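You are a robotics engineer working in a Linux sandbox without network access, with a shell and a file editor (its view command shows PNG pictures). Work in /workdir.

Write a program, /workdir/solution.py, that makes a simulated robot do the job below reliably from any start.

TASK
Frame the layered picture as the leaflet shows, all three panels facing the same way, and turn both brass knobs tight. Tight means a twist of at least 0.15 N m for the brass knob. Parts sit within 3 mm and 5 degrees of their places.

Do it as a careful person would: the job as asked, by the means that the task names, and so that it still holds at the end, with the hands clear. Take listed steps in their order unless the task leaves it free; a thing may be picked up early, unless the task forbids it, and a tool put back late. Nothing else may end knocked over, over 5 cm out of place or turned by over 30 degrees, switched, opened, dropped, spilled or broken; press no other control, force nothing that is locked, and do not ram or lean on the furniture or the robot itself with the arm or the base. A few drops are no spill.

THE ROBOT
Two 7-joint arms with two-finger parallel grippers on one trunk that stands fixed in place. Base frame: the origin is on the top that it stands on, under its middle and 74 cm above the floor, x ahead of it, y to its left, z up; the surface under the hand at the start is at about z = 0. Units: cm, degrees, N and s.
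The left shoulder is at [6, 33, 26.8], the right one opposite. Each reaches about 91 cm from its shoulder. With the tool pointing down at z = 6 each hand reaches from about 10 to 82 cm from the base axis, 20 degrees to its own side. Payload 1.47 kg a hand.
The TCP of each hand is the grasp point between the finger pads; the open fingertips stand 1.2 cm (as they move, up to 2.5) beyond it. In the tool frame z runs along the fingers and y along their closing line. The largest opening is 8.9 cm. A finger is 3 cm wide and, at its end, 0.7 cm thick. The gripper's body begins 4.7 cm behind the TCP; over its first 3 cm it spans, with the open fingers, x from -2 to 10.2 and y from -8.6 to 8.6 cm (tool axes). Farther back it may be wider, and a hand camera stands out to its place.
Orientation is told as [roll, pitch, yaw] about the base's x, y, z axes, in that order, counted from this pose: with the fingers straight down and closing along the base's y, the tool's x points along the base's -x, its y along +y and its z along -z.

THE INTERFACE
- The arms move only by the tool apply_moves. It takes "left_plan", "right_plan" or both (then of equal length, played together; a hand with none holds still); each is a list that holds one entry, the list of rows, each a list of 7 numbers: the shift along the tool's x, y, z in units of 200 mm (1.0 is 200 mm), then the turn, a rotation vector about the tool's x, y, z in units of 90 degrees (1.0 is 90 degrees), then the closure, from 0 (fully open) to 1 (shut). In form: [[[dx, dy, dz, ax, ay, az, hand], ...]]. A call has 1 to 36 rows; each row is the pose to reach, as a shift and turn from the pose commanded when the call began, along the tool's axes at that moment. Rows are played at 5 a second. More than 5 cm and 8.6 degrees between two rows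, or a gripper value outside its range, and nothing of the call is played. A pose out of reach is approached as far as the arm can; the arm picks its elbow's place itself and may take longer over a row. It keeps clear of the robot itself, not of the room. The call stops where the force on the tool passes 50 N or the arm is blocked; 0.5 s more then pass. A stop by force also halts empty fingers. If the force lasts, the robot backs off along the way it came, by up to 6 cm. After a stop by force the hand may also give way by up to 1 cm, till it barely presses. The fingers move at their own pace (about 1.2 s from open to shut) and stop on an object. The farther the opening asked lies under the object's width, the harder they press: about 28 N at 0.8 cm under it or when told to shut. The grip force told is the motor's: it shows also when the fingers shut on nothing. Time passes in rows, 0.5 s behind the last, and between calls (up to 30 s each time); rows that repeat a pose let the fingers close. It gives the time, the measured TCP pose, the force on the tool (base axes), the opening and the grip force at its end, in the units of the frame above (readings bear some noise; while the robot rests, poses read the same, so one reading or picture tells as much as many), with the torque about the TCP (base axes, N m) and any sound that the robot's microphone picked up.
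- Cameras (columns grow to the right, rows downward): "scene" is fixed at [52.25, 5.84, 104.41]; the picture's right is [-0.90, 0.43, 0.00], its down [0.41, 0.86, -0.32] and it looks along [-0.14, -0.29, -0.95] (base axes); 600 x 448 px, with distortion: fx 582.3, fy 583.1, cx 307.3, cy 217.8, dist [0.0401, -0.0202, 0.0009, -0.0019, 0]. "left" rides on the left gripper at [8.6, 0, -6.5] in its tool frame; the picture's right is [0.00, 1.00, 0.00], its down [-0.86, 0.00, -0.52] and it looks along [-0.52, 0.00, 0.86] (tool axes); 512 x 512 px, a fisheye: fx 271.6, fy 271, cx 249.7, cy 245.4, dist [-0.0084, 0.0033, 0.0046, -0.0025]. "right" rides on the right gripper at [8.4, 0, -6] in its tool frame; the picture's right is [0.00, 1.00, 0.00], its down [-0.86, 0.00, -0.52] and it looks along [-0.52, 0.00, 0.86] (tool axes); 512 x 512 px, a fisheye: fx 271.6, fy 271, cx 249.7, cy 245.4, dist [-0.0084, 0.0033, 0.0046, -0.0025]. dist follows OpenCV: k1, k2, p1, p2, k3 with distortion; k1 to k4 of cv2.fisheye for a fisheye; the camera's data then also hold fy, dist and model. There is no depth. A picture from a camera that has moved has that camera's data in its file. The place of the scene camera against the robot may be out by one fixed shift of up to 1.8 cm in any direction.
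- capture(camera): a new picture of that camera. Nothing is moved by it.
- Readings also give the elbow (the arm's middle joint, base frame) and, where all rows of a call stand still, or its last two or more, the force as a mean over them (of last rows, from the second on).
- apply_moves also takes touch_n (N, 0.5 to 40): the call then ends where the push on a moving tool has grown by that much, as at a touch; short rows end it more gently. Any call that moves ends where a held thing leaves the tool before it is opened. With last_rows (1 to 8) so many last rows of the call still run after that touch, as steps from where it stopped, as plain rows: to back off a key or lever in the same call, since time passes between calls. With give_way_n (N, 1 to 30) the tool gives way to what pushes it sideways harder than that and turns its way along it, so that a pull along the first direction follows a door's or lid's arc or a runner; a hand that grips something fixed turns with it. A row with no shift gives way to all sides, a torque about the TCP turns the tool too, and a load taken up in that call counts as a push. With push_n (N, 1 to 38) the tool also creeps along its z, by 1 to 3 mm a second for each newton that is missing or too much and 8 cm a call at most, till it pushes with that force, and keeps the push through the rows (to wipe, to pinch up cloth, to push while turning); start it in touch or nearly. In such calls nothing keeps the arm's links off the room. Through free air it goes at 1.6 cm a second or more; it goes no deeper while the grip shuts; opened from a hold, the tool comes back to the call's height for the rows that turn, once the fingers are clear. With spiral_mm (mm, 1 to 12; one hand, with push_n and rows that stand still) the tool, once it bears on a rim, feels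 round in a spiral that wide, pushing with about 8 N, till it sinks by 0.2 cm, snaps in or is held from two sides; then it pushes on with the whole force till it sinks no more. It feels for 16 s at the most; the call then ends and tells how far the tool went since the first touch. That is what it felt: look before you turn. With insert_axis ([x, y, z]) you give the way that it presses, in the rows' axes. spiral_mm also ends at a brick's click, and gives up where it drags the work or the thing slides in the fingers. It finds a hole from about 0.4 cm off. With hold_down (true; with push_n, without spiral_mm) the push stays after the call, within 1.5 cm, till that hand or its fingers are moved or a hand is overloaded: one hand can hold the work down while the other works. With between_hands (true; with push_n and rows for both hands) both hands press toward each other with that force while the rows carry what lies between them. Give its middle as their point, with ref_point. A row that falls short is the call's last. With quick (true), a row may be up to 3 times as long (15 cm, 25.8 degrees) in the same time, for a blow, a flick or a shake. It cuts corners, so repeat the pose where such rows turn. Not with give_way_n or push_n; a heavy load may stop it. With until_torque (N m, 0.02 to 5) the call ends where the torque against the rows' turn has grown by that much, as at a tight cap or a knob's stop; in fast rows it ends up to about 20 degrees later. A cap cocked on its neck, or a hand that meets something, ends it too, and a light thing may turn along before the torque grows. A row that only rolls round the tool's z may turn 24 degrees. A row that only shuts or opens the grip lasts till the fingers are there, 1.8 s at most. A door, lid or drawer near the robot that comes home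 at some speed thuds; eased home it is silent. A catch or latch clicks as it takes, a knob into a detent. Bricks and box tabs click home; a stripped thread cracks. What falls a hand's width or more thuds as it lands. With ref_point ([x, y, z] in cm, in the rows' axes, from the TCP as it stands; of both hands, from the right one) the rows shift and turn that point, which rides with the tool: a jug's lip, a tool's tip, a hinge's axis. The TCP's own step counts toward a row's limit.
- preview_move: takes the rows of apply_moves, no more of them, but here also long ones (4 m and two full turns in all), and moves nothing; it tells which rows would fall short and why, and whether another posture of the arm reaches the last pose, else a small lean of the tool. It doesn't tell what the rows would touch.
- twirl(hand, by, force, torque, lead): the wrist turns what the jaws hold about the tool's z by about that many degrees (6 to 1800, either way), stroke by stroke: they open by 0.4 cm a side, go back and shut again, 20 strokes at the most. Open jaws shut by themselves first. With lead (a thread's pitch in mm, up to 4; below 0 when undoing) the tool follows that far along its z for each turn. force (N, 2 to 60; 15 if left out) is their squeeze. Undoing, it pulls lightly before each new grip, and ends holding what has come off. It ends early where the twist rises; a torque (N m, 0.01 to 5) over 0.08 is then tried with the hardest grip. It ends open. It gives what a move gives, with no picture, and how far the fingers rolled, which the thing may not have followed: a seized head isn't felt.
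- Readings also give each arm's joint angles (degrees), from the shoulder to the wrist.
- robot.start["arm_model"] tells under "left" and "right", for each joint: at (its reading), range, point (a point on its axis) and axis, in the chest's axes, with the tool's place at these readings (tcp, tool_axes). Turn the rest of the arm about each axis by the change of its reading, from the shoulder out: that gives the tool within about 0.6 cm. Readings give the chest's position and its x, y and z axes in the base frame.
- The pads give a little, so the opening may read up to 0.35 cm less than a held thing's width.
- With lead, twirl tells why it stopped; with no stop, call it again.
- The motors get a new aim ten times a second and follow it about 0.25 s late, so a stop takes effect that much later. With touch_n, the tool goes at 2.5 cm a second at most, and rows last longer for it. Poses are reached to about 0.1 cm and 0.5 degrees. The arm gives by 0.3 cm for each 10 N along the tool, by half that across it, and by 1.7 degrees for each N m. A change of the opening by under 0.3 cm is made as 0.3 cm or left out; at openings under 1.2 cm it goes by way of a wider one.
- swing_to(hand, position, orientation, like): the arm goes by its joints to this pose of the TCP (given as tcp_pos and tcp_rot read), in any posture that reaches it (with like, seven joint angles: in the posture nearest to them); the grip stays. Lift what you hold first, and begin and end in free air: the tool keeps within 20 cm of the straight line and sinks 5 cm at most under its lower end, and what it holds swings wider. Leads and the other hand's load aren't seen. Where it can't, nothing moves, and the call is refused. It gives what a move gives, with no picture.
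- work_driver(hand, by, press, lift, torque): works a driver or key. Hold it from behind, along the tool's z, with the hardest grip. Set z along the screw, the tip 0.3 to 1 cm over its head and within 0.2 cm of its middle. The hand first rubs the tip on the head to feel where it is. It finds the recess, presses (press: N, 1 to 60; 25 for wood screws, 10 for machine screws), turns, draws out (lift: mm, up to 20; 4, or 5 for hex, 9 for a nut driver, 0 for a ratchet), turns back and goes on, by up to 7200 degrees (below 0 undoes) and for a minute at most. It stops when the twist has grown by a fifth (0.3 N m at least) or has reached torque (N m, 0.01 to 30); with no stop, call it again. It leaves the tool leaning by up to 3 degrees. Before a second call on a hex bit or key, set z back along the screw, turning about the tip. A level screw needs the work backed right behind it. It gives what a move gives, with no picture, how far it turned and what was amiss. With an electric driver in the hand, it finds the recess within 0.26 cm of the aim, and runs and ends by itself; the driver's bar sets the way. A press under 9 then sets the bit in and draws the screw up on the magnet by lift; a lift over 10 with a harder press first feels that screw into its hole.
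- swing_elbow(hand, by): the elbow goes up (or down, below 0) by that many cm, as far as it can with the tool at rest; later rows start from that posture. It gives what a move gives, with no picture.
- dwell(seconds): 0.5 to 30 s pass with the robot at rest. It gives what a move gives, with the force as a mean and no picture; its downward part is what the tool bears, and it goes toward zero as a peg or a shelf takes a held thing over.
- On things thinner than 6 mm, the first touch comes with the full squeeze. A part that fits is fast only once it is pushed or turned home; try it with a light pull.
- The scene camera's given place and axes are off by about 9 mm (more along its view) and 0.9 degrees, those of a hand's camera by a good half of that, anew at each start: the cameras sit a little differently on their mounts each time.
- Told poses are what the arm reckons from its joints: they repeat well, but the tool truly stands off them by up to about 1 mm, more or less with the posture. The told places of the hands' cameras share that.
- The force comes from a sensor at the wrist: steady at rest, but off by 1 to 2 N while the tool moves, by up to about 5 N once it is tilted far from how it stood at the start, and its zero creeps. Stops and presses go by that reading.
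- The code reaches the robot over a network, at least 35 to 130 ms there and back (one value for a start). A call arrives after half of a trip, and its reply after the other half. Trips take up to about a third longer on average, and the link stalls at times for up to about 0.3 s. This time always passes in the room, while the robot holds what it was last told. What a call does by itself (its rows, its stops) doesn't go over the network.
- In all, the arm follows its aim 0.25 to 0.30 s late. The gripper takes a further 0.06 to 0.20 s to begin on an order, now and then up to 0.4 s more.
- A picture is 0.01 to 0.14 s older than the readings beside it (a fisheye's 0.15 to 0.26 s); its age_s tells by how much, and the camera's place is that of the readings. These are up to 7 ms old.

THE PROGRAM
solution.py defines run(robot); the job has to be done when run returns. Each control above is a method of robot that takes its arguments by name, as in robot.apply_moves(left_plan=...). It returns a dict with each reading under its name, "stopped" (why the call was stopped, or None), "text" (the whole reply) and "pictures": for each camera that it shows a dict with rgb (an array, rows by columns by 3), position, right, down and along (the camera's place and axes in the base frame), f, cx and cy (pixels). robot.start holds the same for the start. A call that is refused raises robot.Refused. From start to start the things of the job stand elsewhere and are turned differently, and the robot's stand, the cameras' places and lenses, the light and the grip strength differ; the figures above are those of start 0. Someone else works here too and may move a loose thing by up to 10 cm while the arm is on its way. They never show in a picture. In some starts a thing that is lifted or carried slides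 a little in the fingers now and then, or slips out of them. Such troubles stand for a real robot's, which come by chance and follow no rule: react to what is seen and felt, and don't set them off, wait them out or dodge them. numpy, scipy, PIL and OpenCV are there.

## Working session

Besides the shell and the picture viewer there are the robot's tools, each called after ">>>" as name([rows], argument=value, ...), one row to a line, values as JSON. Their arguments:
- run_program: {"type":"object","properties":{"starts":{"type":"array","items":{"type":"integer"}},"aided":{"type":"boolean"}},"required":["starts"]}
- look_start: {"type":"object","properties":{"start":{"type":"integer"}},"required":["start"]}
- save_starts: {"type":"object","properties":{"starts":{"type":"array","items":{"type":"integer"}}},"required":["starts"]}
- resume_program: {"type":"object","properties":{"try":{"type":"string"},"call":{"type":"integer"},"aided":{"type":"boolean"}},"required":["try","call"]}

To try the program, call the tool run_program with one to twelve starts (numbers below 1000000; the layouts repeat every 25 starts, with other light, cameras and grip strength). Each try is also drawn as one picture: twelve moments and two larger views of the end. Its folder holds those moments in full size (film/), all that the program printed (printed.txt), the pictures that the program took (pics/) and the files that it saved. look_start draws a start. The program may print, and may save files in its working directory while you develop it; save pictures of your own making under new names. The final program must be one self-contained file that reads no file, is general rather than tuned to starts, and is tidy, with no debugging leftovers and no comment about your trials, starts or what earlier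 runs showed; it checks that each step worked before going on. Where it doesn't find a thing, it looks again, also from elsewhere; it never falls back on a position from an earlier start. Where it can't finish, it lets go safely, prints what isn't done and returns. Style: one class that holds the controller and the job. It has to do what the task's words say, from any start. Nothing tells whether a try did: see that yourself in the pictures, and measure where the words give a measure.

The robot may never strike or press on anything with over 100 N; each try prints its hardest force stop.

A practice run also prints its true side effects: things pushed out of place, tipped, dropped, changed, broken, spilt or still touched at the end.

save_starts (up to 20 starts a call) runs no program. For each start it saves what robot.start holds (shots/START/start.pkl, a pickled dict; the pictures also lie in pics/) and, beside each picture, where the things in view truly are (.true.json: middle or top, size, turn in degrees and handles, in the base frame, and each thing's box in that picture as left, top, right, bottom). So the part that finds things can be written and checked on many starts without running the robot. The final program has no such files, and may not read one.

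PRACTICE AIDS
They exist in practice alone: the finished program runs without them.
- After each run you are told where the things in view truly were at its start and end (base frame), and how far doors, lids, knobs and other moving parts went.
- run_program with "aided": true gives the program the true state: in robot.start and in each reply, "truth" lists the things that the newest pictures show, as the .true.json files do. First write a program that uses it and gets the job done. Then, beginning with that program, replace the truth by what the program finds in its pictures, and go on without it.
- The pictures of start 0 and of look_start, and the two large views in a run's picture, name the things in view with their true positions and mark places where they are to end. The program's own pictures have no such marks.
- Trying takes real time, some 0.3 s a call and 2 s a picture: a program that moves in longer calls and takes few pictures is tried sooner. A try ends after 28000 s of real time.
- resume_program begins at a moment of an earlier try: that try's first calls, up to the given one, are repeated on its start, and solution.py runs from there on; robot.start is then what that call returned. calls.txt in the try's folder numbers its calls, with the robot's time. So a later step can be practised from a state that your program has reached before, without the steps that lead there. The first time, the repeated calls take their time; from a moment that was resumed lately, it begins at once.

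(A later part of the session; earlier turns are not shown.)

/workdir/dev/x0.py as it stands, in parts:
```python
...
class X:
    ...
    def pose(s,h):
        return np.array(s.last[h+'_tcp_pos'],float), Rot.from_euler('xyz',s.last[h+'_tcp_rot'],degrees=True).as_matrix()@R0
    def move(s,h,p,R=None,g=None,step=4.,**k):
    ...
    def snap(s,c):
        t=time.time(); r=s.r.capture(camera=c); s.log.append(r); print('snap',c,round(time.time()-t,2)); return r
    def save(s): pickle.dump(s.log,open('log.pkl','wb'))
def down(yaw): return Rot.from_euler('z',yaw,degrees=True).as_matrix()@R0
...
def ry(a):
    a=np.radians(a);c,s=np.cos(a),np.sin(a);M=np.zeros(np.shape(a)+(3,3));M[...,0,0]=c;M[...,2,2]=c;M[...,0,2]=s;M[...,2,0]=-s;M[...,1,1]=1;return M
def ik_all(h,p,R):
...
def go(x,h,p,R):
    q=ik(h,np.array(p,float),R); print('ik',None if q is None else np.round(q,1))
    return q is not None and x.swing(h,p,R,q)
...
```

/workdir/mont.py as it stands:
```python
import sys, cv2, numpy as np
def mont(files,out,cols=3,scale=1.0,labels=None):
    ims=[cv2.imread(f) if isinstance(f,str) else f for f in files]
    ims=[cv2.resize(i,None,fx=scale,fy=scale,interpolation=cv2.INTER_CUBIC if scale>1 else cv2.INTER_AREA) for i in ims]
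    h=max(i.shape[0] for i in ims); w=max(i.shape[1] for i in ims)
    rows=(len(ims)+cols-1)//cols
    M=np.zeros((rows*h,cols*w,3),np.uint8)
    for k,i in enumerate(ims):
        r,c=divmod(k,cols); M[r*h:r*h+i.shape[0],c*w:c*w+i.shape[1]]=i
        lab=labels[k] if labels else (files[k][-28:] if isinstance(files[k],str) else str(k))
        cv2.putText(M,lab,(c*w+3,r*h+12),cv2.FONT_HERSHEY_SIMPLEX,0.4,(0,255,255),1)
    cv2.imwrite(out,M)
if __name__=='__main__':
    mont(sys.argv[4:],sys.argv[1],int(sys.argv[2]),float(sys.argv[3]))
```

View /workdir/v/a.png

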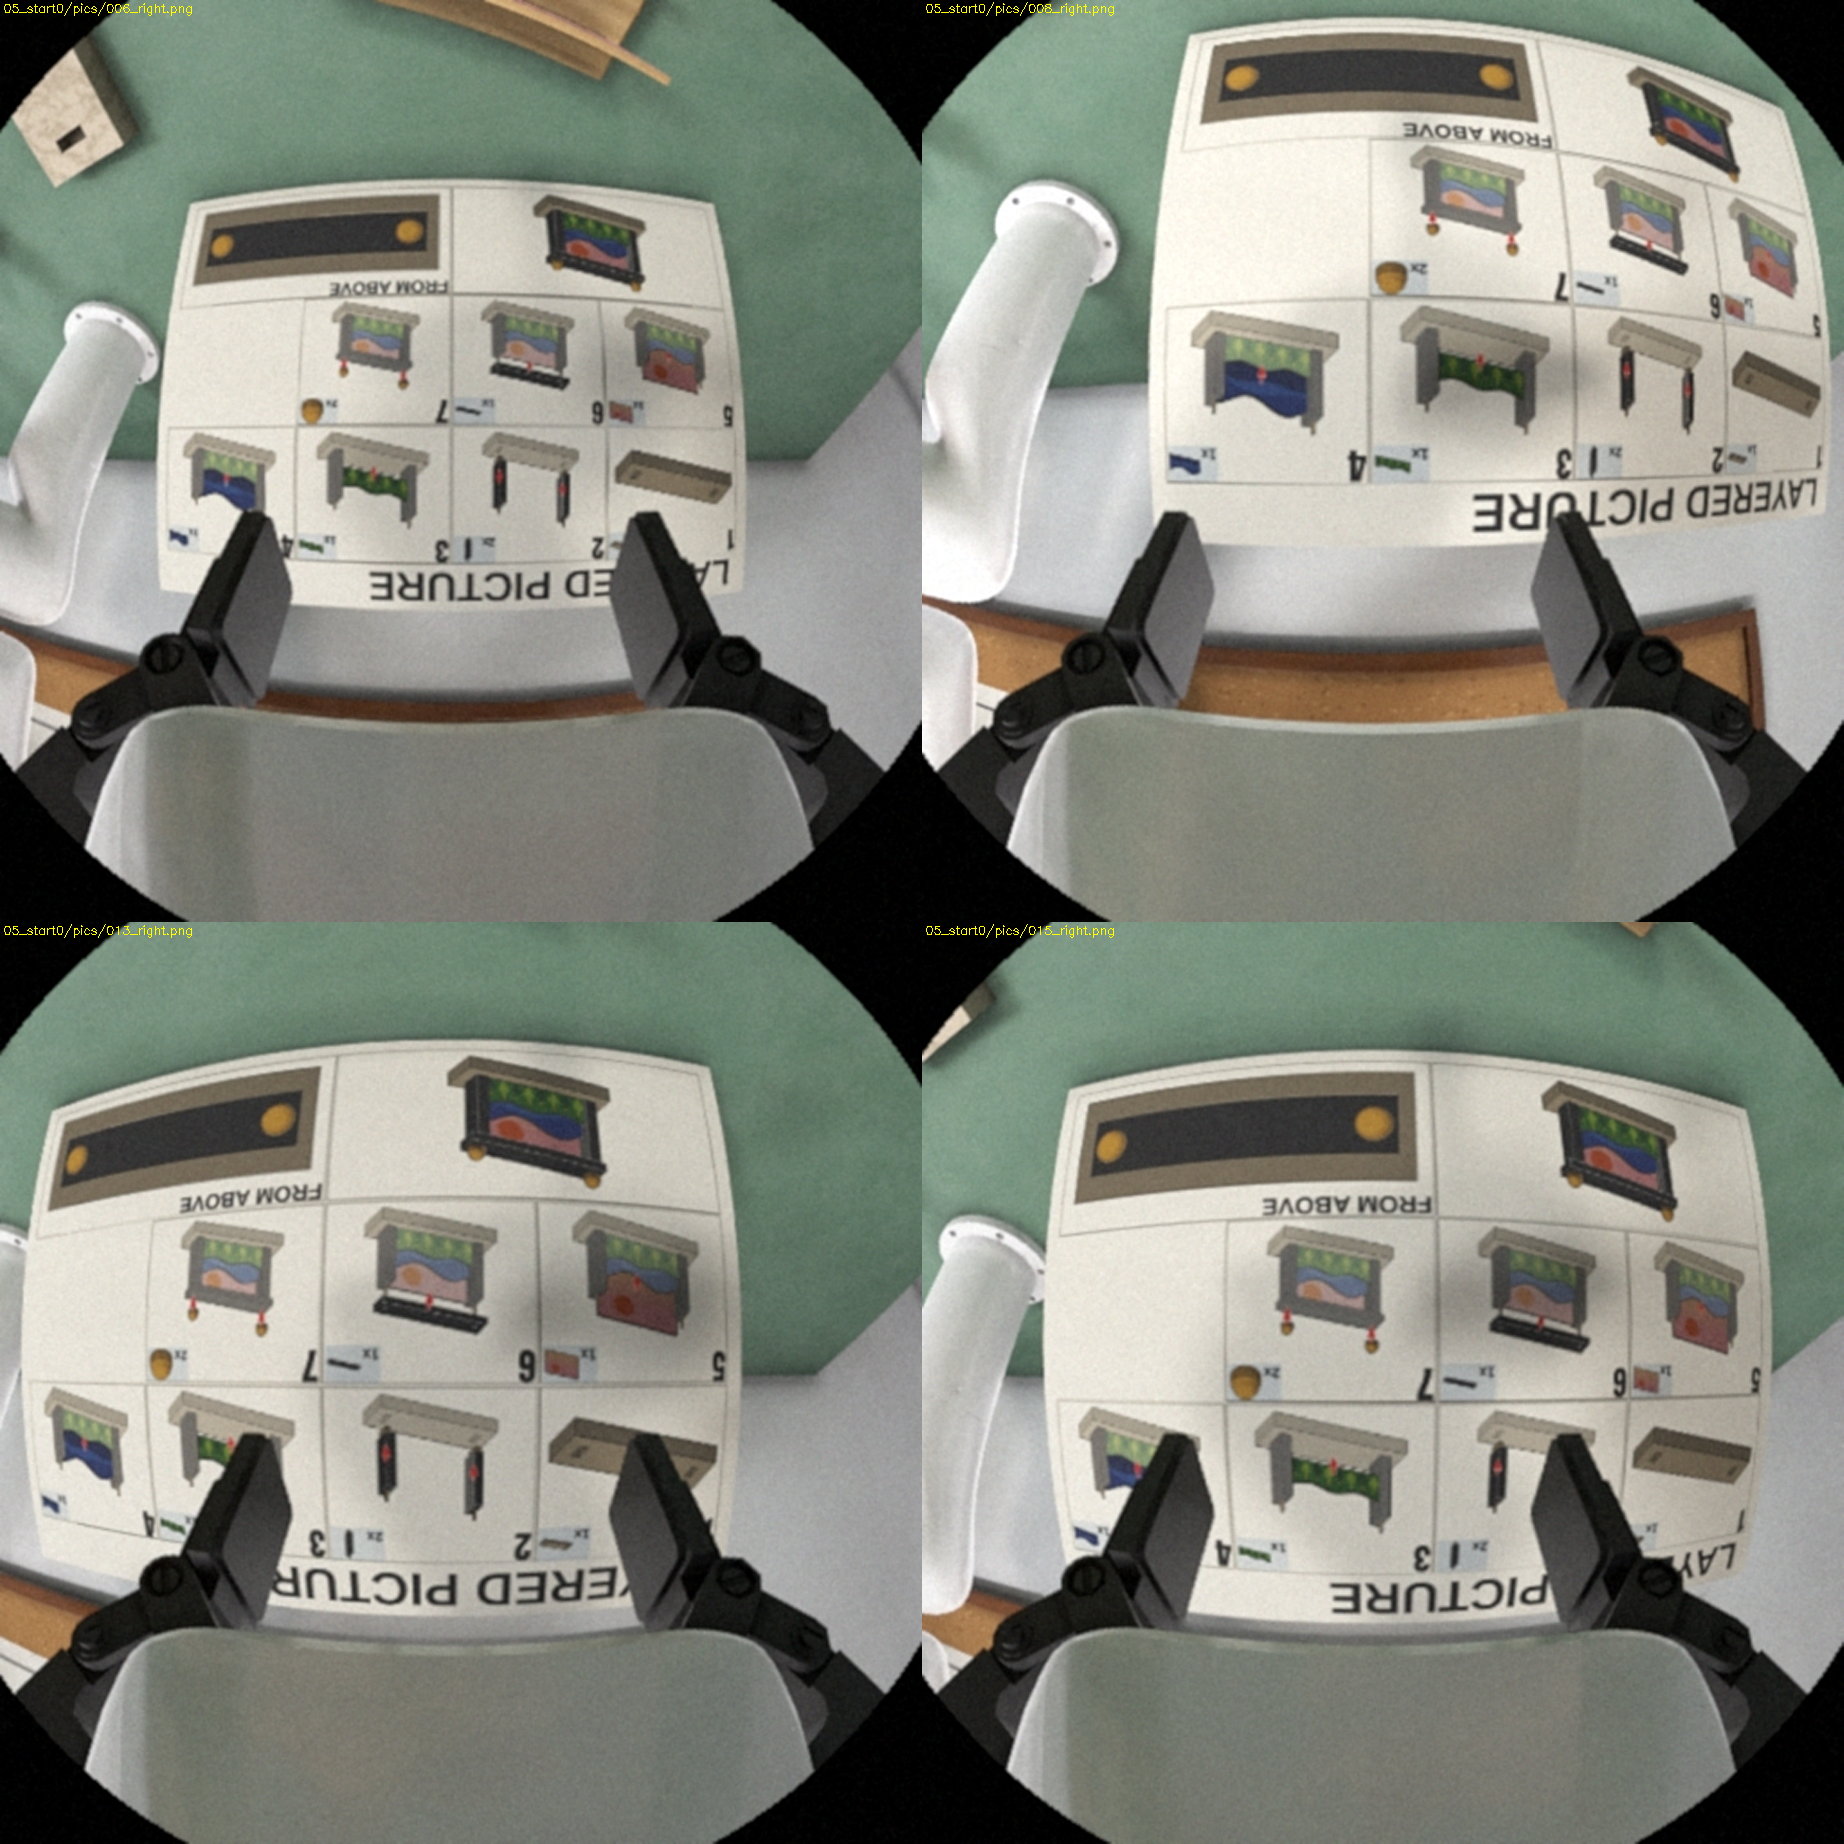

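```bash
cd /workdir; d=runs/005_start0/pics; python3 mont.py v/a.png 3 1.15 $d/{018,022,024,031,034,039,046,051,055}_right.png
```

```text
(no output)
```

View /workdir/v/a.png

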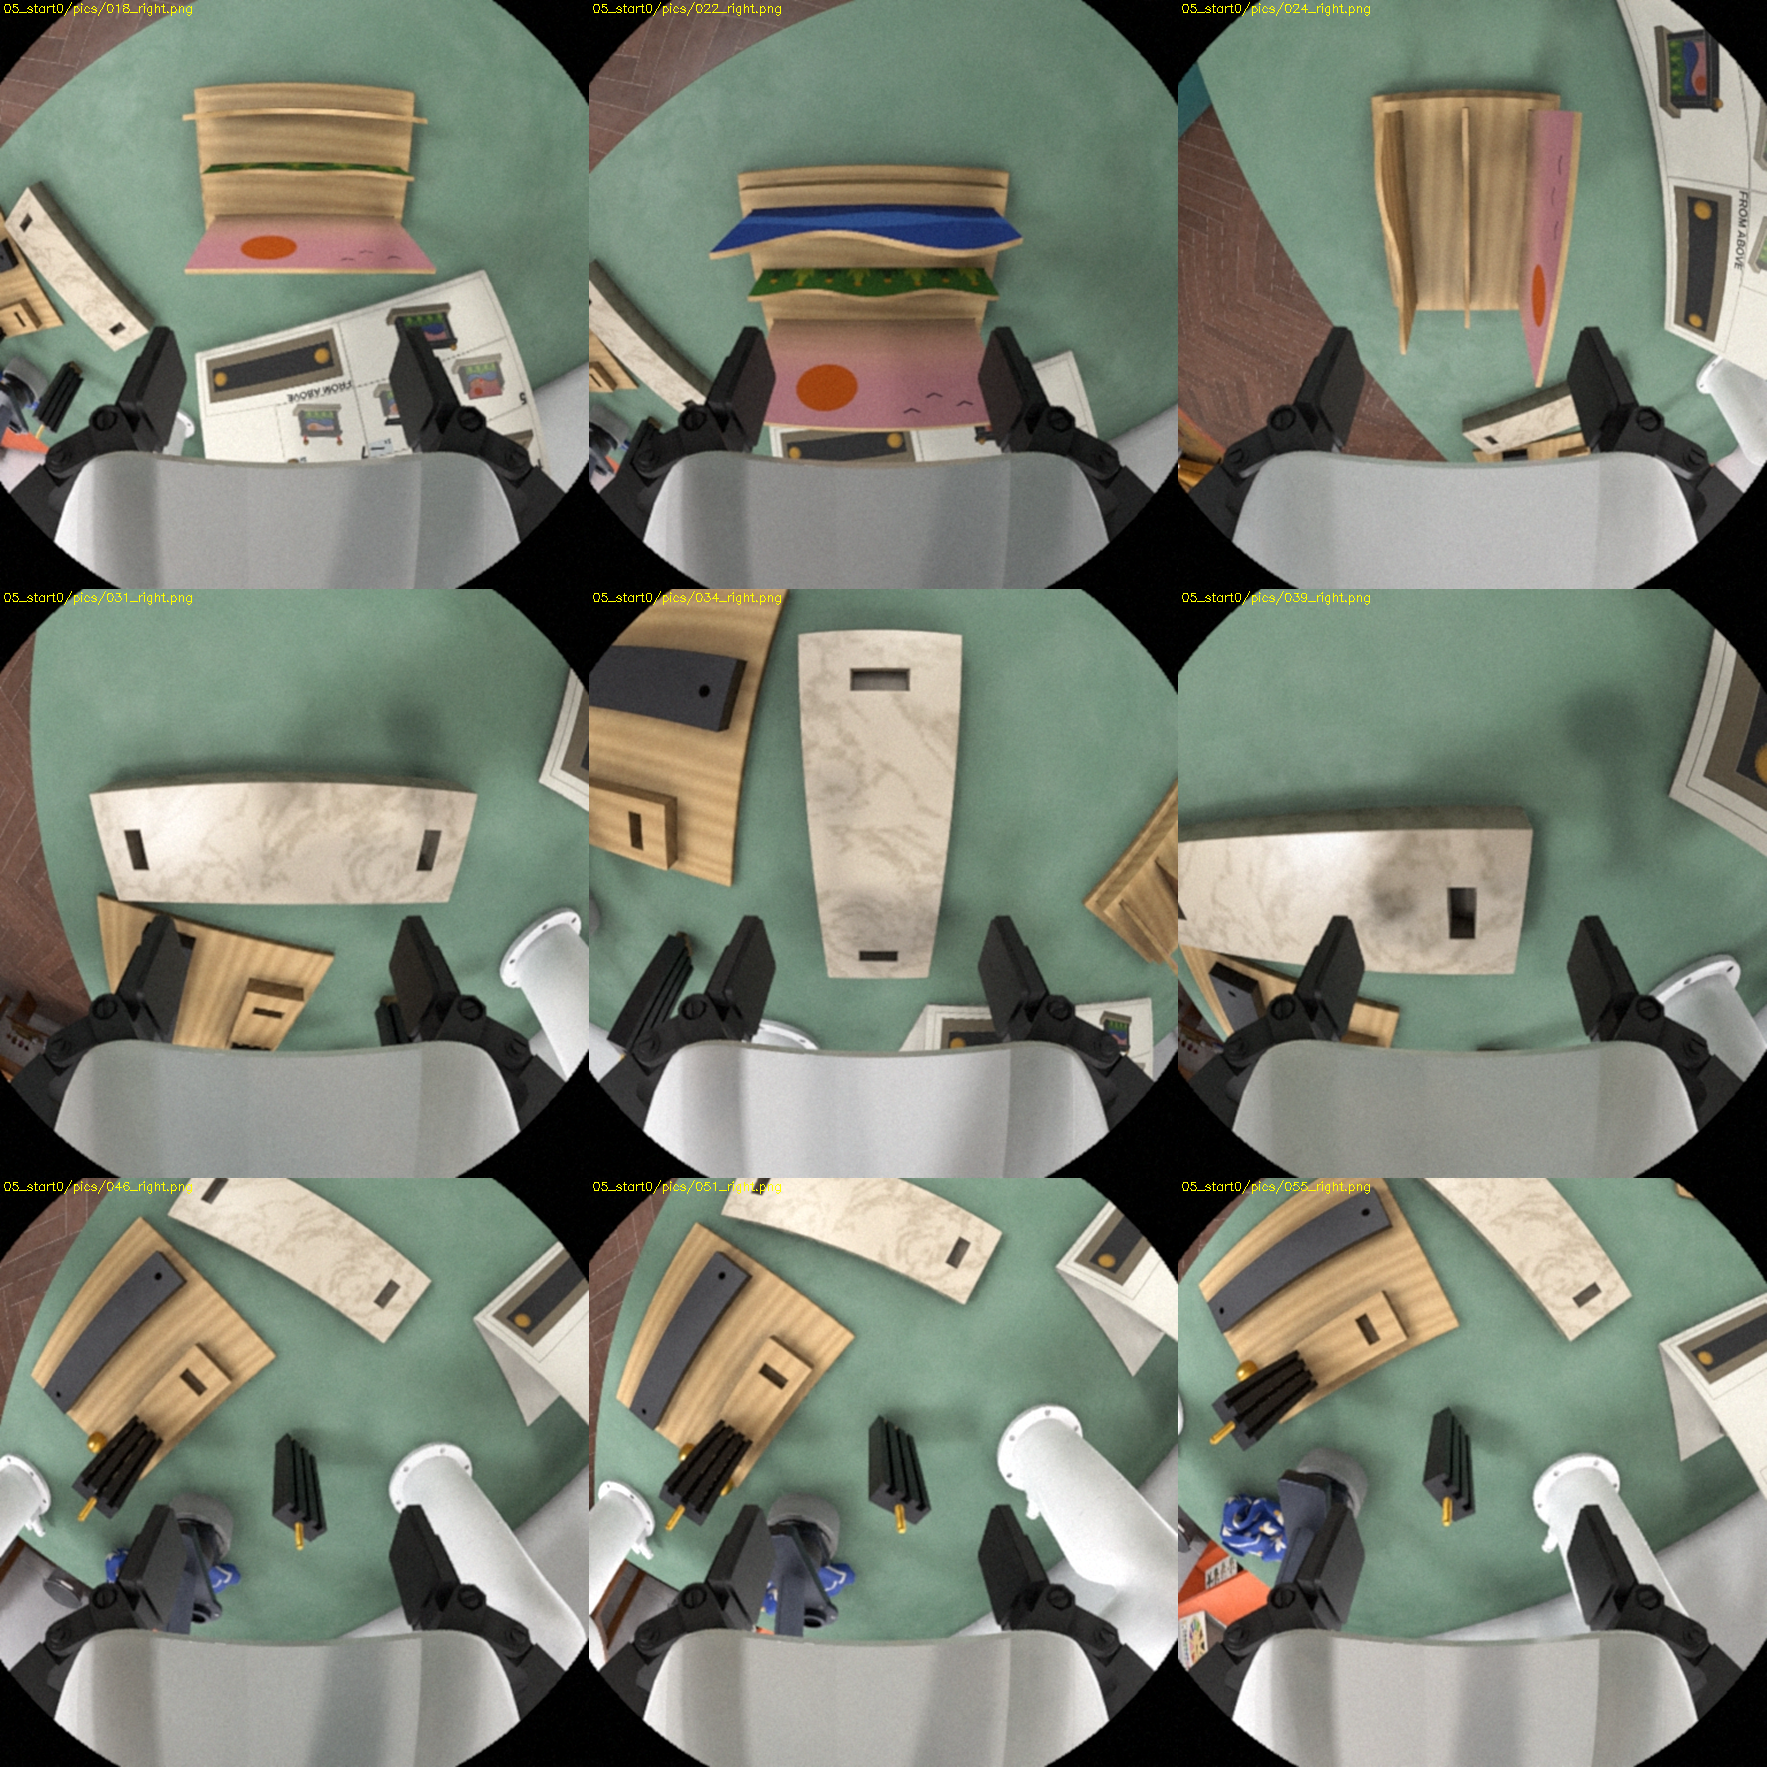

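```bash
cd /workdir; cat dev/x0.py > solution.py; cat >> solution.py <<'E'
def ik(h,p,R):
    Q=ik_all(h,p,R)
    if not len(Q): return None
    c=Q[:,2]**2+0.3*Q[:,4]**2+0.5*Q[:,0]**2
    return Q[c.argmin()]
def run(robot):
    x=X(robot)
    T=robot.start['truth']
    x.move('left',x.pose('left')[0]*[1,1,0]+[0,0,42])
    go(x,'left',[35,25,42],down(180))
    x.move('right',x.pose('right')[0]*[1,1,0]+[0,0,42])
    def shot(h,p,R):
        if go(x,h,p,R): r=x.snap(h); r['pose']=x.pose(h)
    def tilt(yaw,t): return down(yaw)@ry(t)
    pl=[t for t in T if 'plinth' in t['name']][0]; c=np.array(pl['centre'])
    if c[1]<-30:
        h='right'
        shot(h,[45,-55,38],down(150))
        for yaw,t in [(29,0),(119,0),(209,0),(299,0),(209,25),(119,-20)]: shot(h,c+[0,0,15],tilt(yaw,t))
        po=[t for t in T if 'post' in t['name']]
        st=[t for t in po if t['tilt']<10][0]; ly=[t for t in po if t['tilt']>10][0]
        go(x,h,c+[0,0,25],down(140))
        for yaw in (50,140,230,320): shot(h,np.array(st['centre'])+[0,0,10.5],down(yaw))
        for yaw in (230,140,50):
            R=down(yaw); shot(h,np.array(st['centre'])+[0,0,11]-6*R[:,0],R)
        R=down(50); shot(h,np.array(st['centre'])+[0,0,7]-7*R[:,0],R)
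        go(x,h,np.array(st['centre'])+[0,0,13]-7*R[:,0],R)
        go(x,h,np.array(ly['centre'])+[0,0,22],down(26))
        for yaw in (26,116,206,296): shot(h,np.array(ly['centre'])+[0,0,6],down(yaw))
        for yaw in (296,116):
            R=down(yaw); shot(h,np.array(ly['centre'])+[0,0,4]+6*R[:,0],R)
        for k in [t for t in T if 'knob' in t['name'] and t['tilt']<10]:
            shot(h,np.array(k['centre'])+[0,0,4],down(116))
        ra=[t for t in T if 'rail' in t['name']][0]
        for yaw in (43,133,223): shot(h,np.array(ra['centre'])+[0,0,8],down(yaw))
    else:
        h='left'
        go(x,'right',[45,-45,42],down(180))
        k=[t for t in T if 'knob' in t['name'] and t['tilt']>10][0]; print(k)
        shot(h,[34,-5,38],down(150))
        for yaw in (100,150,200,250): shot(h,np.array(k['centre'])+[0,0,5],down(yaw))
        for yaw in (50,0): shot(h,np.array(k['centre'])+[0,0,7],down(yaw))
        x.move(h,np.array(k['centre'])+[0,0,25])
        for g in (0.25,0.5,0.75,0.9,1.0):
            x.move(h,x.pose(h)[0],g=g); r=x.snap(h); r['pose']=x.pose(h); print(x.last['left_finger_force'])
    x.save()
E
```

```text
(no output)
```

>>> run_program(starts=[15,6], aided=true)

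```text
start 15: the program ran to its end; ended at 75 s after 56 calls; force stops 0; side effects: none; picture: runs/006_start15/film.png
truly, at the start (base frame, cm): picture plinth middle [34.7, -41.8, 1.4], turned 119.0 degrees; frame post middle [44.8, -61.2, 1.8], turned -64.0 degrees; frame post middle [58.0, -47.4, 8.3], turned 50.0 degrees; frame rail middle [55.2, -74.9, 1.6], turned -137.0 degrees; meadow panel middle [16.4, -21.5, 3.7], turned -54.0 degrees; hills panel middle [12.1, -24.5, 5.4], turned -54.0 degrees; sky panel middle [20.6, -18.4, 7.2], turned -54.0 degrees; brass knob middle [53.4, -49.5, 1.6], turned -18.0 degrees; brass knob middle [48.8, -56.6, 2.0], turned -103.0 degrees; leaflet middle [40.7, -8.4, 13.3], turned -59.0 degrees; panel rack middle [16.4, -21.5, 1.2], turned -54.0 degrees; moulding board middle [57.3, -65.1, 1.3], turned -45.0 degrees
truly, at the end (base frame, cm): picture plinth middle [34.7, -41.8, 1.4], turned 119.0 degrees; frame post middle [44.8, -61.2, 1.8], turned -64.0 degrees; frame post middle [58.0, -47.4, 8.3], turned 50.0 degrees; frame rail middle [55.2, -74.9, 1.6], turned -137.0 degrees; meadow panel middle [16.4, -21.5, 3.7], turned -54.0 degrees; hills panel middle [12.1, -24.5, 5.4], turned -54.0 degrees; sky panel middle [20.6, -18.4, 7.2], turned -54.0 degrees; brass knob middle [53.4, -49.5, 1.6], turned -18.0 degrees; brass knob middle [48.8, -56.6, 2.0], turned -103.0 degrees; moulding board middle [57.3, -65.1, 1.3], turned -45.0 degrees; scarf middle [90.4, -75.2, 2.5], its own corners [[90.5, -77.7, 0.6], [96.2, -86.0, 3.6], [90.9, -83.6, 5.3], [89.4, -59.7, 0.1]], 25% lying open
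.6
ik [ -6.5  23.5  -3.   98.6   1.4  58.  120. ]
swing right [ 62.5  -42.04  15.3 ] err [0.01 0.02 0.06] [ 0.   0.  -0.1] None [-7.8, 23.4, -1.5, 98.6, 0.7, 58.0, 120.6] 47.2
snap right 1.54
ik [ -6.   20.4  -3.7  93.    1.4  66.6 120. ]
swing right [ 62.5  -42.04  21.3 ] err [-0.03  0.05  0.05] [ 0.01 -0.14 -0.1 ] None [-7.4, 20.1, -1.9, 93.3, 0.7, 66.4, 120.5] 48.2
ik [-36.4   1.6   0.4 113.5  -0.   65.  118. ]
swing right [ 44.8 -61.2  23.8] err [ 0.04  0.11 -0.01] [ 0.05  0.13 -0.  ] None [-32.6, 1.7, -3.3, 113.3, 0.1, 65.2, 118.1] 50.4
ik [-22.4  15.1 -13.8 125.5   5.5  40.  114. ]
swing right [ 44.8 -61.2   7.8] err [-0.03  0.01  0.02] [-0.18  0.14 -0.2 ] None [-21.4, 15.1, -14.8, 125.6, 5.7, 40.0, 114.2] 52.5
snap right 1.55
ik [-22.4  15.1 -13.8 125.5   5.5  40.   24. ]
swing right [ 44.8 -61.2   7.8] err [ 0.01  0.   -0.01] [-0.04  0.09  0.3 ] None [-23.4, 15.0, -12.8, 125.5, 5.0, 39.9, 24.1] 55.1
snap right 1.65
ik [-22.4  15.1 -13.8 125.5   5.5  40.  -66. ]
swing right [ 44.8 -61.2   7.8] err [0.01 0.   0.01] [-0.09 -0.04  0.3 ] None [-25.0, 14.9, -11.2, 125.6, 4.5, 39.8, -65.5] 57.8
snap right 2.19
ik [ -22.4   15.1  -13.8  125.5    5.5   40.  -156. ]
swing right [ 44.8 -61.2   7.8] err [-0.07 -0.07 -0.01] [ 0.09 -0.18 -0.1 ] None [-24.2, 14.9, -12.2, 125.6, 5.1, 39.9, -155.7] 60.5
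snap right 1.58
ik [ -24.     9.4   -8.1  137.5    2.4   33.3 -150. ]
swing right [ 42.17 -55.81   5.8 ] err [-0.09  0.01 -0.06] [ 0.04 -0.09 -0.2 ] None [-21.1, 9.4, -11.0, 137.7, 3.5, 33.0, -150.6] 61.6
snap right 1.6
ik [-28.6  25.8 -11.1 113.2   7.2  41.7  20. ]
swing right [ 47.43 -66.59   5.8 ] err [-0.01 -0.01 -0.02] [-0.18  0.14 -0.1 ] None [-27.9, 25.9, -11.8, 113.1, 7.3, 41.7, 20.2] 65.8
snap right 2.1
ik [-20.5  18.4  -8.5 123.9   4.4  37.9  32. ]
swing right [ 48.8 -56.6   6. ] err [-0.03  0.    0.04] [-0.09 -0.04  0.1 ] None [-18.6, 18.4, -10.4, 124.1, 5.2, 37.8, 31.3] 66.9
snap right 1.49
ik [-32.8  42.7 -10.7  78.2   8.4  59.9  92. ]
swing right [ 55.2 -74.9   9.6] err [-0.04 -0.07  0.02] [0.15 0.14 0.1 ] None [-32.9, 42.9, -10.9, 77.8, 8.6, 60.3, 91.8] 69.1
snap right 1.85
ik [-32.8  42.7 -10.7  78.2   8.4  59.9   2. ]
swing right [ 55.2 -74.9   9.6] err [-0.02 -0.03  0.01] [-0.14  0.15 -0.  ] None [-33.5, 42.6, -9.7, 78.3, 7.4, 59.8, 2.6] 71.8
snap right 2.13
ik [-32.8  42.7 -10.7  78.2   8.4  59.9 -88. ]
swing right [ 55.2 -74.9   9.6] err [ 0.01 -0.01  0.05] [-0.15 -0.14  0.2 ] None [-34.0, 42.4, -9.1, 78.4, 7.1, 59.6, -87.5] 74.4
snap right 1.76

start 6: the program ran to its end; ended at 37 s after 29 calls; force stops 0; side effects: none; picture: runs/006_start6/film.png
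truly, at the start (base frame, cm): picture plinth middle [38.6, -16.2, 1.4], turned 50.0 degrees; frame post middle [16.5, 5.4, 9.1], turned 16.0 degrees; frame post middle [7.8, -15.0, 1.0], turned -107.0 degrees; frame rail middle [29.3, 6.2, 1.6], turned -38.0 degrees; meadow panel middle [58.6, -40.0, 3.7], turned 136.0 degrees; hills panel middle [62.2, -36.3, 5.4], turned 136.0 degrees; sky panel middle [55.0, -43.7, 7.2], turned 136.0 degrees; brass knob middle [9.6, 8.1, 2.0], turned -30.0 degrees; brass knob middle [33.6, -6.6, 1.2], turned 16.0 degrees; leaflet middle [35.1, -53.0, 13.3], turned 133.0 degrees; moulding board middle [21.7, 2.8, 1.3], turned 137.0 degrees; panel rack middle [58.6, -40.0, 1.2], turned 136.0 degrees
truly, at the end (base frame, cm): picture plinth middle [38.6, -16.2, 1.4], turned 50.0 degrees; frame post middle [16.5, 5.4, 9.1], turned 16.0 degrees; frame post middle [7.8, -15.0, 1.0], turned -107.0 degrees; frame rail middle [29.3, 6.2, 1.6], turned -38.0 degrees; meadow panel middle [58.6, -40.0, 3.7], turned 136.0 degrees; hills panel middle [62.2, -36.3, 5.4], turned 136.0 degrees; sky panel middle [55.0, -43.7, 7.2], turned 136.0 degrees; brass knob middle [9.6, 8.1, 2.0], turned -30.0 degrees; brass knob middle [33.6, -6.6, 1.2], turned 16.0 degrees; moulding board middle [21.7, 2.8, 1.3], turned 137.0 degrees; leaflet middle [35.1, -53.0, 13.3], turned 133.0 degrees; panel rack middle [58.6, -40.0, 1.2], turned 136.0 degrees
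ght [ 45 -45  42] err [-0.03  0.01  0.  ] [-0.2 -0.1 -0. ] None [-12.7, -11.2, -3.6, 97.2, -0.9, 93.8, -16.3] 10.6
{'name': 'brass knob', 'centre': [33.6, -6.6, 1.2], 'size': [2.6, 2.5, 2.4], 'yaw': 16.0, 'tilt': 90, 'foot_top_z': [-0.5, 3.0]}
ik [-71.7 -69.2  53.1  85.8  67.2 125.9 -22. ]
swing left [34 -5 38] err [ 0.    0.   -0.02] [-0.12  0.19  0.1 ] None [-69.3, -66.1, 55.9, 86.3, 64.1, 122.7, -20.5] 13.0
snap left 2.26
ik [ 36.   18.1  19.3 125.2  -9.6  38.1 -18. ]
swing left [33.6 -6.6  6.2] err [-0.02 -0.02 -0.03] [-0.02  0.1   0.1 ] None [35.0, 18.3, 20.3, 125.1, -9.9, 38.1, -17.7] 15.9
snap left 2.67
ik [ 36.   18.1  19.3 125.2  -9.6  38.1  32. ]
swing left [33.6 -6.6  6.2] err [ 0.   -0.01 -0.03] [-0.14 -0.04  0.2 ] None [37.9, 17.9, 17.4, 125.3, -8.5, 37.8, 31.4] 17.8
snap left 1.7
ik [ 36.   18.1  19.3 125.2  -9.6  38.1  82. ]
swing left [33.6 -6.6  6.2] err [-0.01 -0.02 -0.04] [ 0.03 -0.09 -0.1 ] None [37.6, 18.0, 17.7, 125.2, -8.9, 37.9, 81.5] 19.6
snap left 1.64
ik [ 36.   18.1  19.3 125.2  -9.6  38.1 132. ]
swing left [33.6 -6.6  6.2] err [ 0.   -0.02 -0.01] [ 0.06 -0.13  0.1 ] None [36.4, 18.1, 19.0, 125.1, -9.7, 38.1, 132.2] 21.5
snap left 2.16
ik [ 38.5  15.3  17.  124.7  -6.8  40.9 -70. ]
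swing left [33.6 -6.6  8.2] err [ 0.01 -0.01  0.  ] [-0.08  0.06 -0.1 ] None [36.6, 15.5, 18.8, 124.6, -7.4, 40.9, -69.7] 26.3
snap left 1.83
ik [  38.5   15.3   17.   124.7   -6.8   40.9 -120. ]
swing left [33.6 -6.6  8.2] err [ 0.01 -0.01  0.02] [-0.1  0.1 -0.3] None [35.3, 15.6, 20.1, 124.6, -7.9, 41.0, -119.6] 28.2
snap left 2.23
move left [33.6 -6.6 26.2] err [-0.05  0.06 -0.03] [ 0.  -0.   0.1] None [32.8, 1.3, 22.5, 110.0, -0.4, 68.8, -124.8] [0.3, -0.1, -0.3] 8.89 29.9
move left [33.55 -6.54 26.17] err [-0.01 -0.03 -0.03] [0. 0. 0.] None [32.8, 1.4, 22.5, 110.0, -0.4, 68.7, -124.7] [0.1, -0.2, -0.2] 6.69 31.1
snap left 1.72
0.0
move left [33.54 -6.57 26.14] err [-0.01  0.01  0.07] [0. 0. 0.] None [32.8, 1.3, 22.5, 109.9, -0.4, 68.8, -124.8] [0.0, -0.1, -0.1] 4.48 32.6
snap left 1.65
0.1
move left [33.53 -6.56 26.21] err [0. 0. 0.] [0. 0. 0.] None [32.8, 1.3, 22.5, 109.9, -0.4, 68.8, -124.8] [0.0, -0.1, -0.1] 2.2 33.9
snap left 2.34
0.0
move left [33.53 -6.56 26.21] err [ 0.    0.   -0.01] [0. 0. 0.] None [32.8, 1.3, 22.5, 109.9, -0.4, 68.8, -124.8] [0.0, -0.2, -0.1] 0.8 35.1
snap left 1.77
0.0
move left [33.53 -6.56 26.2 ] err [0. 0. 0.] [0. 0. 0.] None [32.8, 1.3, 22.5, 109.9, -0.4, 68.8, -124.8] [-0.1, -0.2, 0.0] 0.0 36.4
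snap left 1.8
23.3
```

```bash
cd /workdir; cat > t.py <<'E'
import pickle,numpy as np,cv2
from mont import mont
L=pickle.load(open('runs/006_start15/log.pkl','rb'))
print(len(L))
def im(r): return list(r['pictures'].values())[0]['rgb'][:,:,::-1]
g=lambda i:(255*(i/255.)**0.6).astype(np.uint8)
idx=[7,8,9,11,12,14,15,16,17,18,19,20]
mont([g(im(L[i]))[90:390,100:400] for i in idx],'v/a.png',4,1.5,[str(i) for i in idx])
L=pickle.load(open('runs/006_start6/log.pkl','rb'))
idx=[1,2,3,4,5,6,9,11]
mont([g(im(L[i]))[200:420,140:360] for i in idx],'v/b.png',4,1.8,[str(i) for i in idx])
E
python3 t.py
```

```text
25
```

View /workdir/v/a.png

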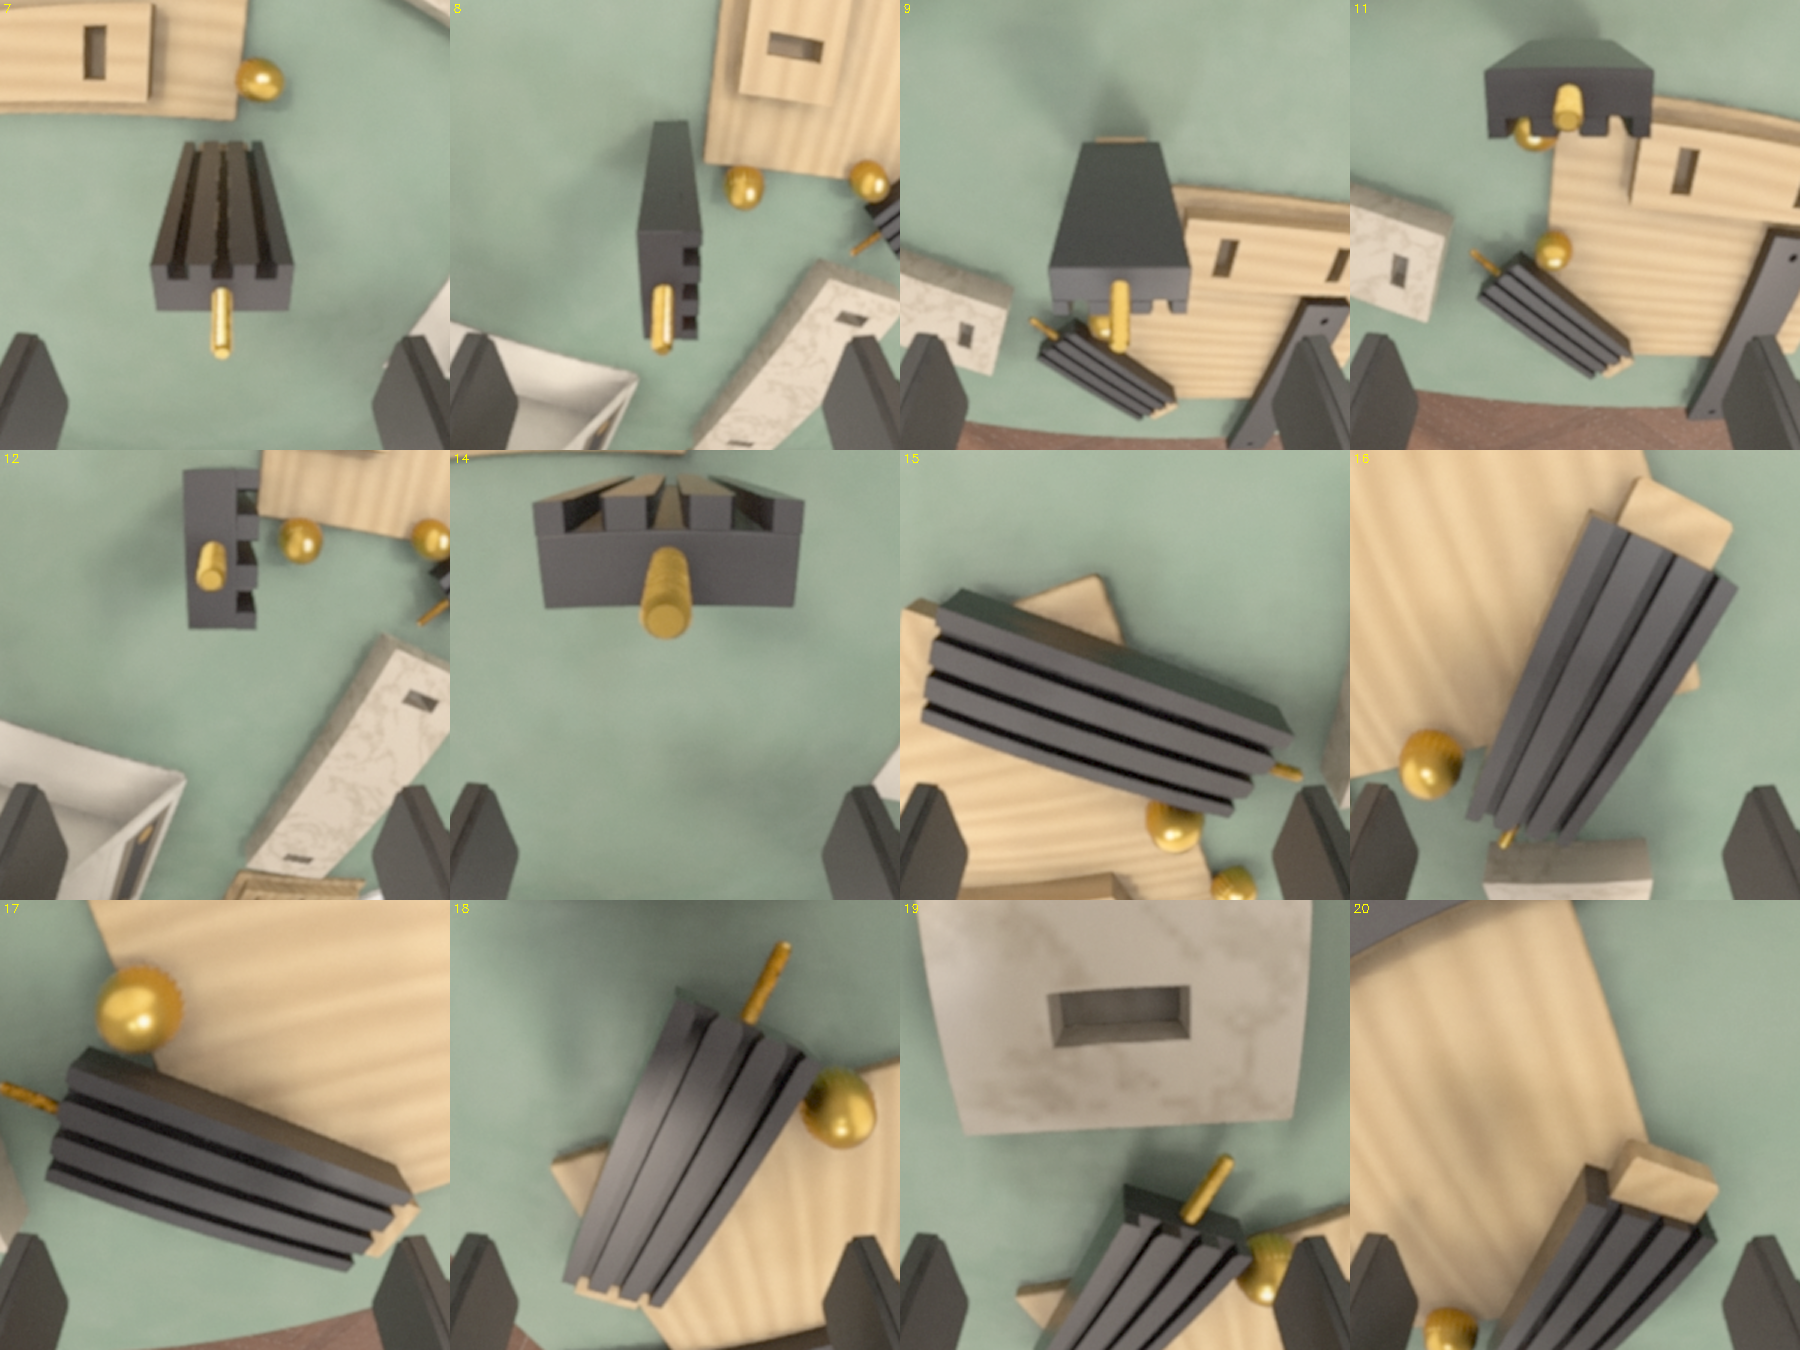

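View /workdir/v/b.png

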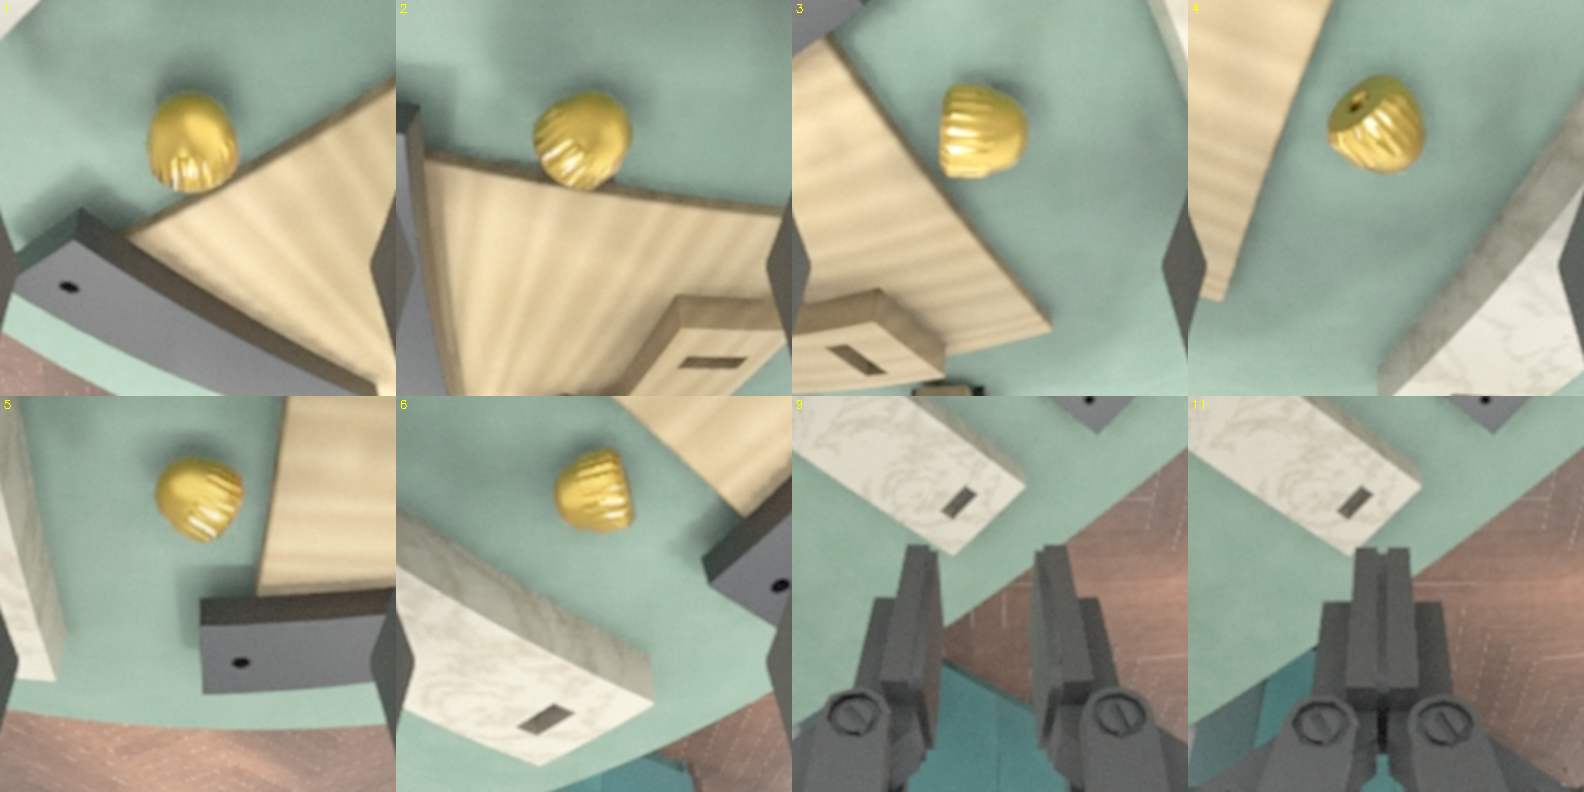

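```bash
cd /workdir; cat > dev/ba.py <<'E'
import pickle,numpy as np,cv2,sys
from scipy.spatial.transform import Rotation as Rot
from scipy.optimize import least_squares
np.set_printoptions(precision=3,suppress=True,linewidth=170)
L=[r for r in pickle.load(open(sys.argv[1]+'/log.pkl','rb')) if 'pose' in r]
P=[list(r['pictures'].values())[0] for r in L]
def rays(c,uv,d=np.zeros(6)):
    x=(uv[:,0]-c['cx']-d[0])/(c['f']+d[2]);y=(uv[:,1]-c['cy']-d[1])/(c['fy']+d[3]);r=np.hypot(x,y);t=r.copy();k=c['dist']+np.r_[d[4:6]/100,0,0]
    for _ in range(6): t=r/(1+k[0]*t**2+k[1]*t**4+k[2]*t**6+k[3]*t**8)
    return np.stack([x/r*np.sin(t),y/r*np.sin(t),np.cos(t)],1)
Rc=np.array([Rot.from_matrix(np.array([c['right'],c['down'],c['along']]).T).as_matrix() for c in P]);pc=np.array([c['position'] for c in P])
Rt=np.array([r['pose'][1] for r in L]);pt=np.array([r['pose'][0] for r in L])
off=np.einsum('nji,nj->ni',Rt,pc-pt);print('cam in tool',off.mean(0),off.std(0))
rr=Rot.from_matrix(Rt.transpose(0,2,1)@Rc);print((rr*rr.mean().inv()).as_rotvec(degrees=True).std(0))
mask=np.zeros((512,512),np.uint8);cv2.circle(mask,(250,246),285,255,-1);mask[375:]=0;mask[275:,:175]=0;mask[275:,330:]=0
sift=cv2.SIFT_create(contrastThreshold=0.015,enable_precise_upscale=True)
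F=[sift.detectAndCompute(cv2.cvtColor(c['rgb'],cv2.COLOR_RGB2GRAY),mask) for c in P]
M=[]
for i in range(len(P)):
  for j in range(i):
    if np.linalg.norm(pc[i]-pc[j])<2: continue
    for a,b in cv2.BFMatcher().knnMatch(F[i][1],F[j][1],k=2):
        if a.distance<0.7*b.distance and F[i][0][a.queryIdx].size<6 and F[j][0][a.trainIdx].size<6: M.append((i,j,*F[i][0][a.queryIdx].pt,*F[j][0][a.trainIdx].pt))
M=np.array(M);print(len(M))
def res(x,M,Rc,pc):
    x=np.r_[x,np.zeros(12)];i=M[:,0].astype(int);j=M[:,1].astype(int)
    R=Rc@Rot.from_rotvec(x[3:6],degrees=True).as_matrix();p=pc+Rc@x[:3]
    a=np.einsum('nij,nj->ni',R[i],rays(P[0],M[:,2:4],x[6:12]));b=np.einsum('nij,nj->ni',R[j],rays(P[0],M[:,4:6],x[6:12]))
    t=p[j]-p[i];n1=np.cross(t,a);n2=np.cross(t,b)
    return (n1*b).sum(1)/np.sqrt((n1**2).sum(1)+(n2**2).sum(1))*271
M=M[abs(res(np.zeros(6),M,Rc,pc))<10];print(len(M))
for name,(A,B) in {'cam':(Rc,pc),'tcp':(Rt@rr.mean().as_matrix(),pt+Rt@off.mean(0))}.items():
  for n in (6,11):
    s=least_squares(res,np.zeros(n),args=(M,A,B),loss='cauchy',f_scale=0.4)
    print(name,s.x,'med',np.median(abs(s.fun)),s.cost,'sd',0.3*np.sqrt(np.diag(np.linalg.inv(s.jac.T@s.jac))))
E
python3 dev/ba.py runs/006_start15; python3 dev/ba.py runs/005_start0
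```

```text
cam in tool [ 8.64   0.022 -6.487] [0.044 0.048 0.021]
[0.059 0.064 0.046]
2595
1627
cam [ 0.097 -0.288  0.829 -0.014  0.309 -0.312] med 0.32082192642757246 165.7870738377117 sd [0.005 0.01  0.012 0.016 0.011 0.01 ]
cam [ 0.094 -0.358  0.701  0.326  0.349 -0.335  0.159 -2.021  1.588  1.593 -0.064] med 0.29578109733633434 162.01555872280264 sd [0.005 0.014 0.026 0.071 0.066 0.014 0.326 0.382 0.268 0.301 0.053]
tcp [ 0.086 -0.308  0.873 -0.035  0.297 -0.31 ] med 0.28881012098125597 160.57106424389724 sd [0.005 0.01  0.012 0.016 0.011 0.009]
tcp [ 0.088 -0.345  0.713  0.04   0.341 -0.317  0.228 -0.461  2.049  2.108 -0.127] med 0.284347353244756 157.8006753333664 sd [0.005 0.012 0.022 0.068 0.063 0.013 0.309 0.371 0.219 0.246 0.049]
cam in tool [ 8.425 -0.008 -6.072] [0.032 0.048 0.033]
[0.047 0.06  0.07 ]
8880
5526
cam [ 0.035  0.505 -1.734 -0.192 -0.154 -0.016] med 0.4664175124615489 698.6071677572825 sd [0.005 0.014 0.011 0.016 0.011 0.007]
cam [ 0.042  0.461 -1.599 -0.045 -0.059 -0.014  0.521 -0.963 -1.009 -1.151  0.078] med 0.45550428700153256 696.3805633858387 sd [0.006 0.017 0.022 0.045 0.05  0.009 0.243 0.237 0.15  0.177 0.041]
tcp [ 0.042  0.468 -1.72  -0.452 -0.177 -0.03 ] med 0.45621924078031917 682.4189699961146 sd [0.006 0.014 0.011 0.015 0.011 0.007]
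tcp [ 0.049  0.412 -1.726 -0.287 -0.094 -0.004  0.46  -0.957  0.723  0.252 -0.22 ] med 0.451808594051099 678.6753742108117 sd [0.006 0.017 0.022 0.041 0.049 0.009 0.243 0.218 0.147 0.169 0.037]
```

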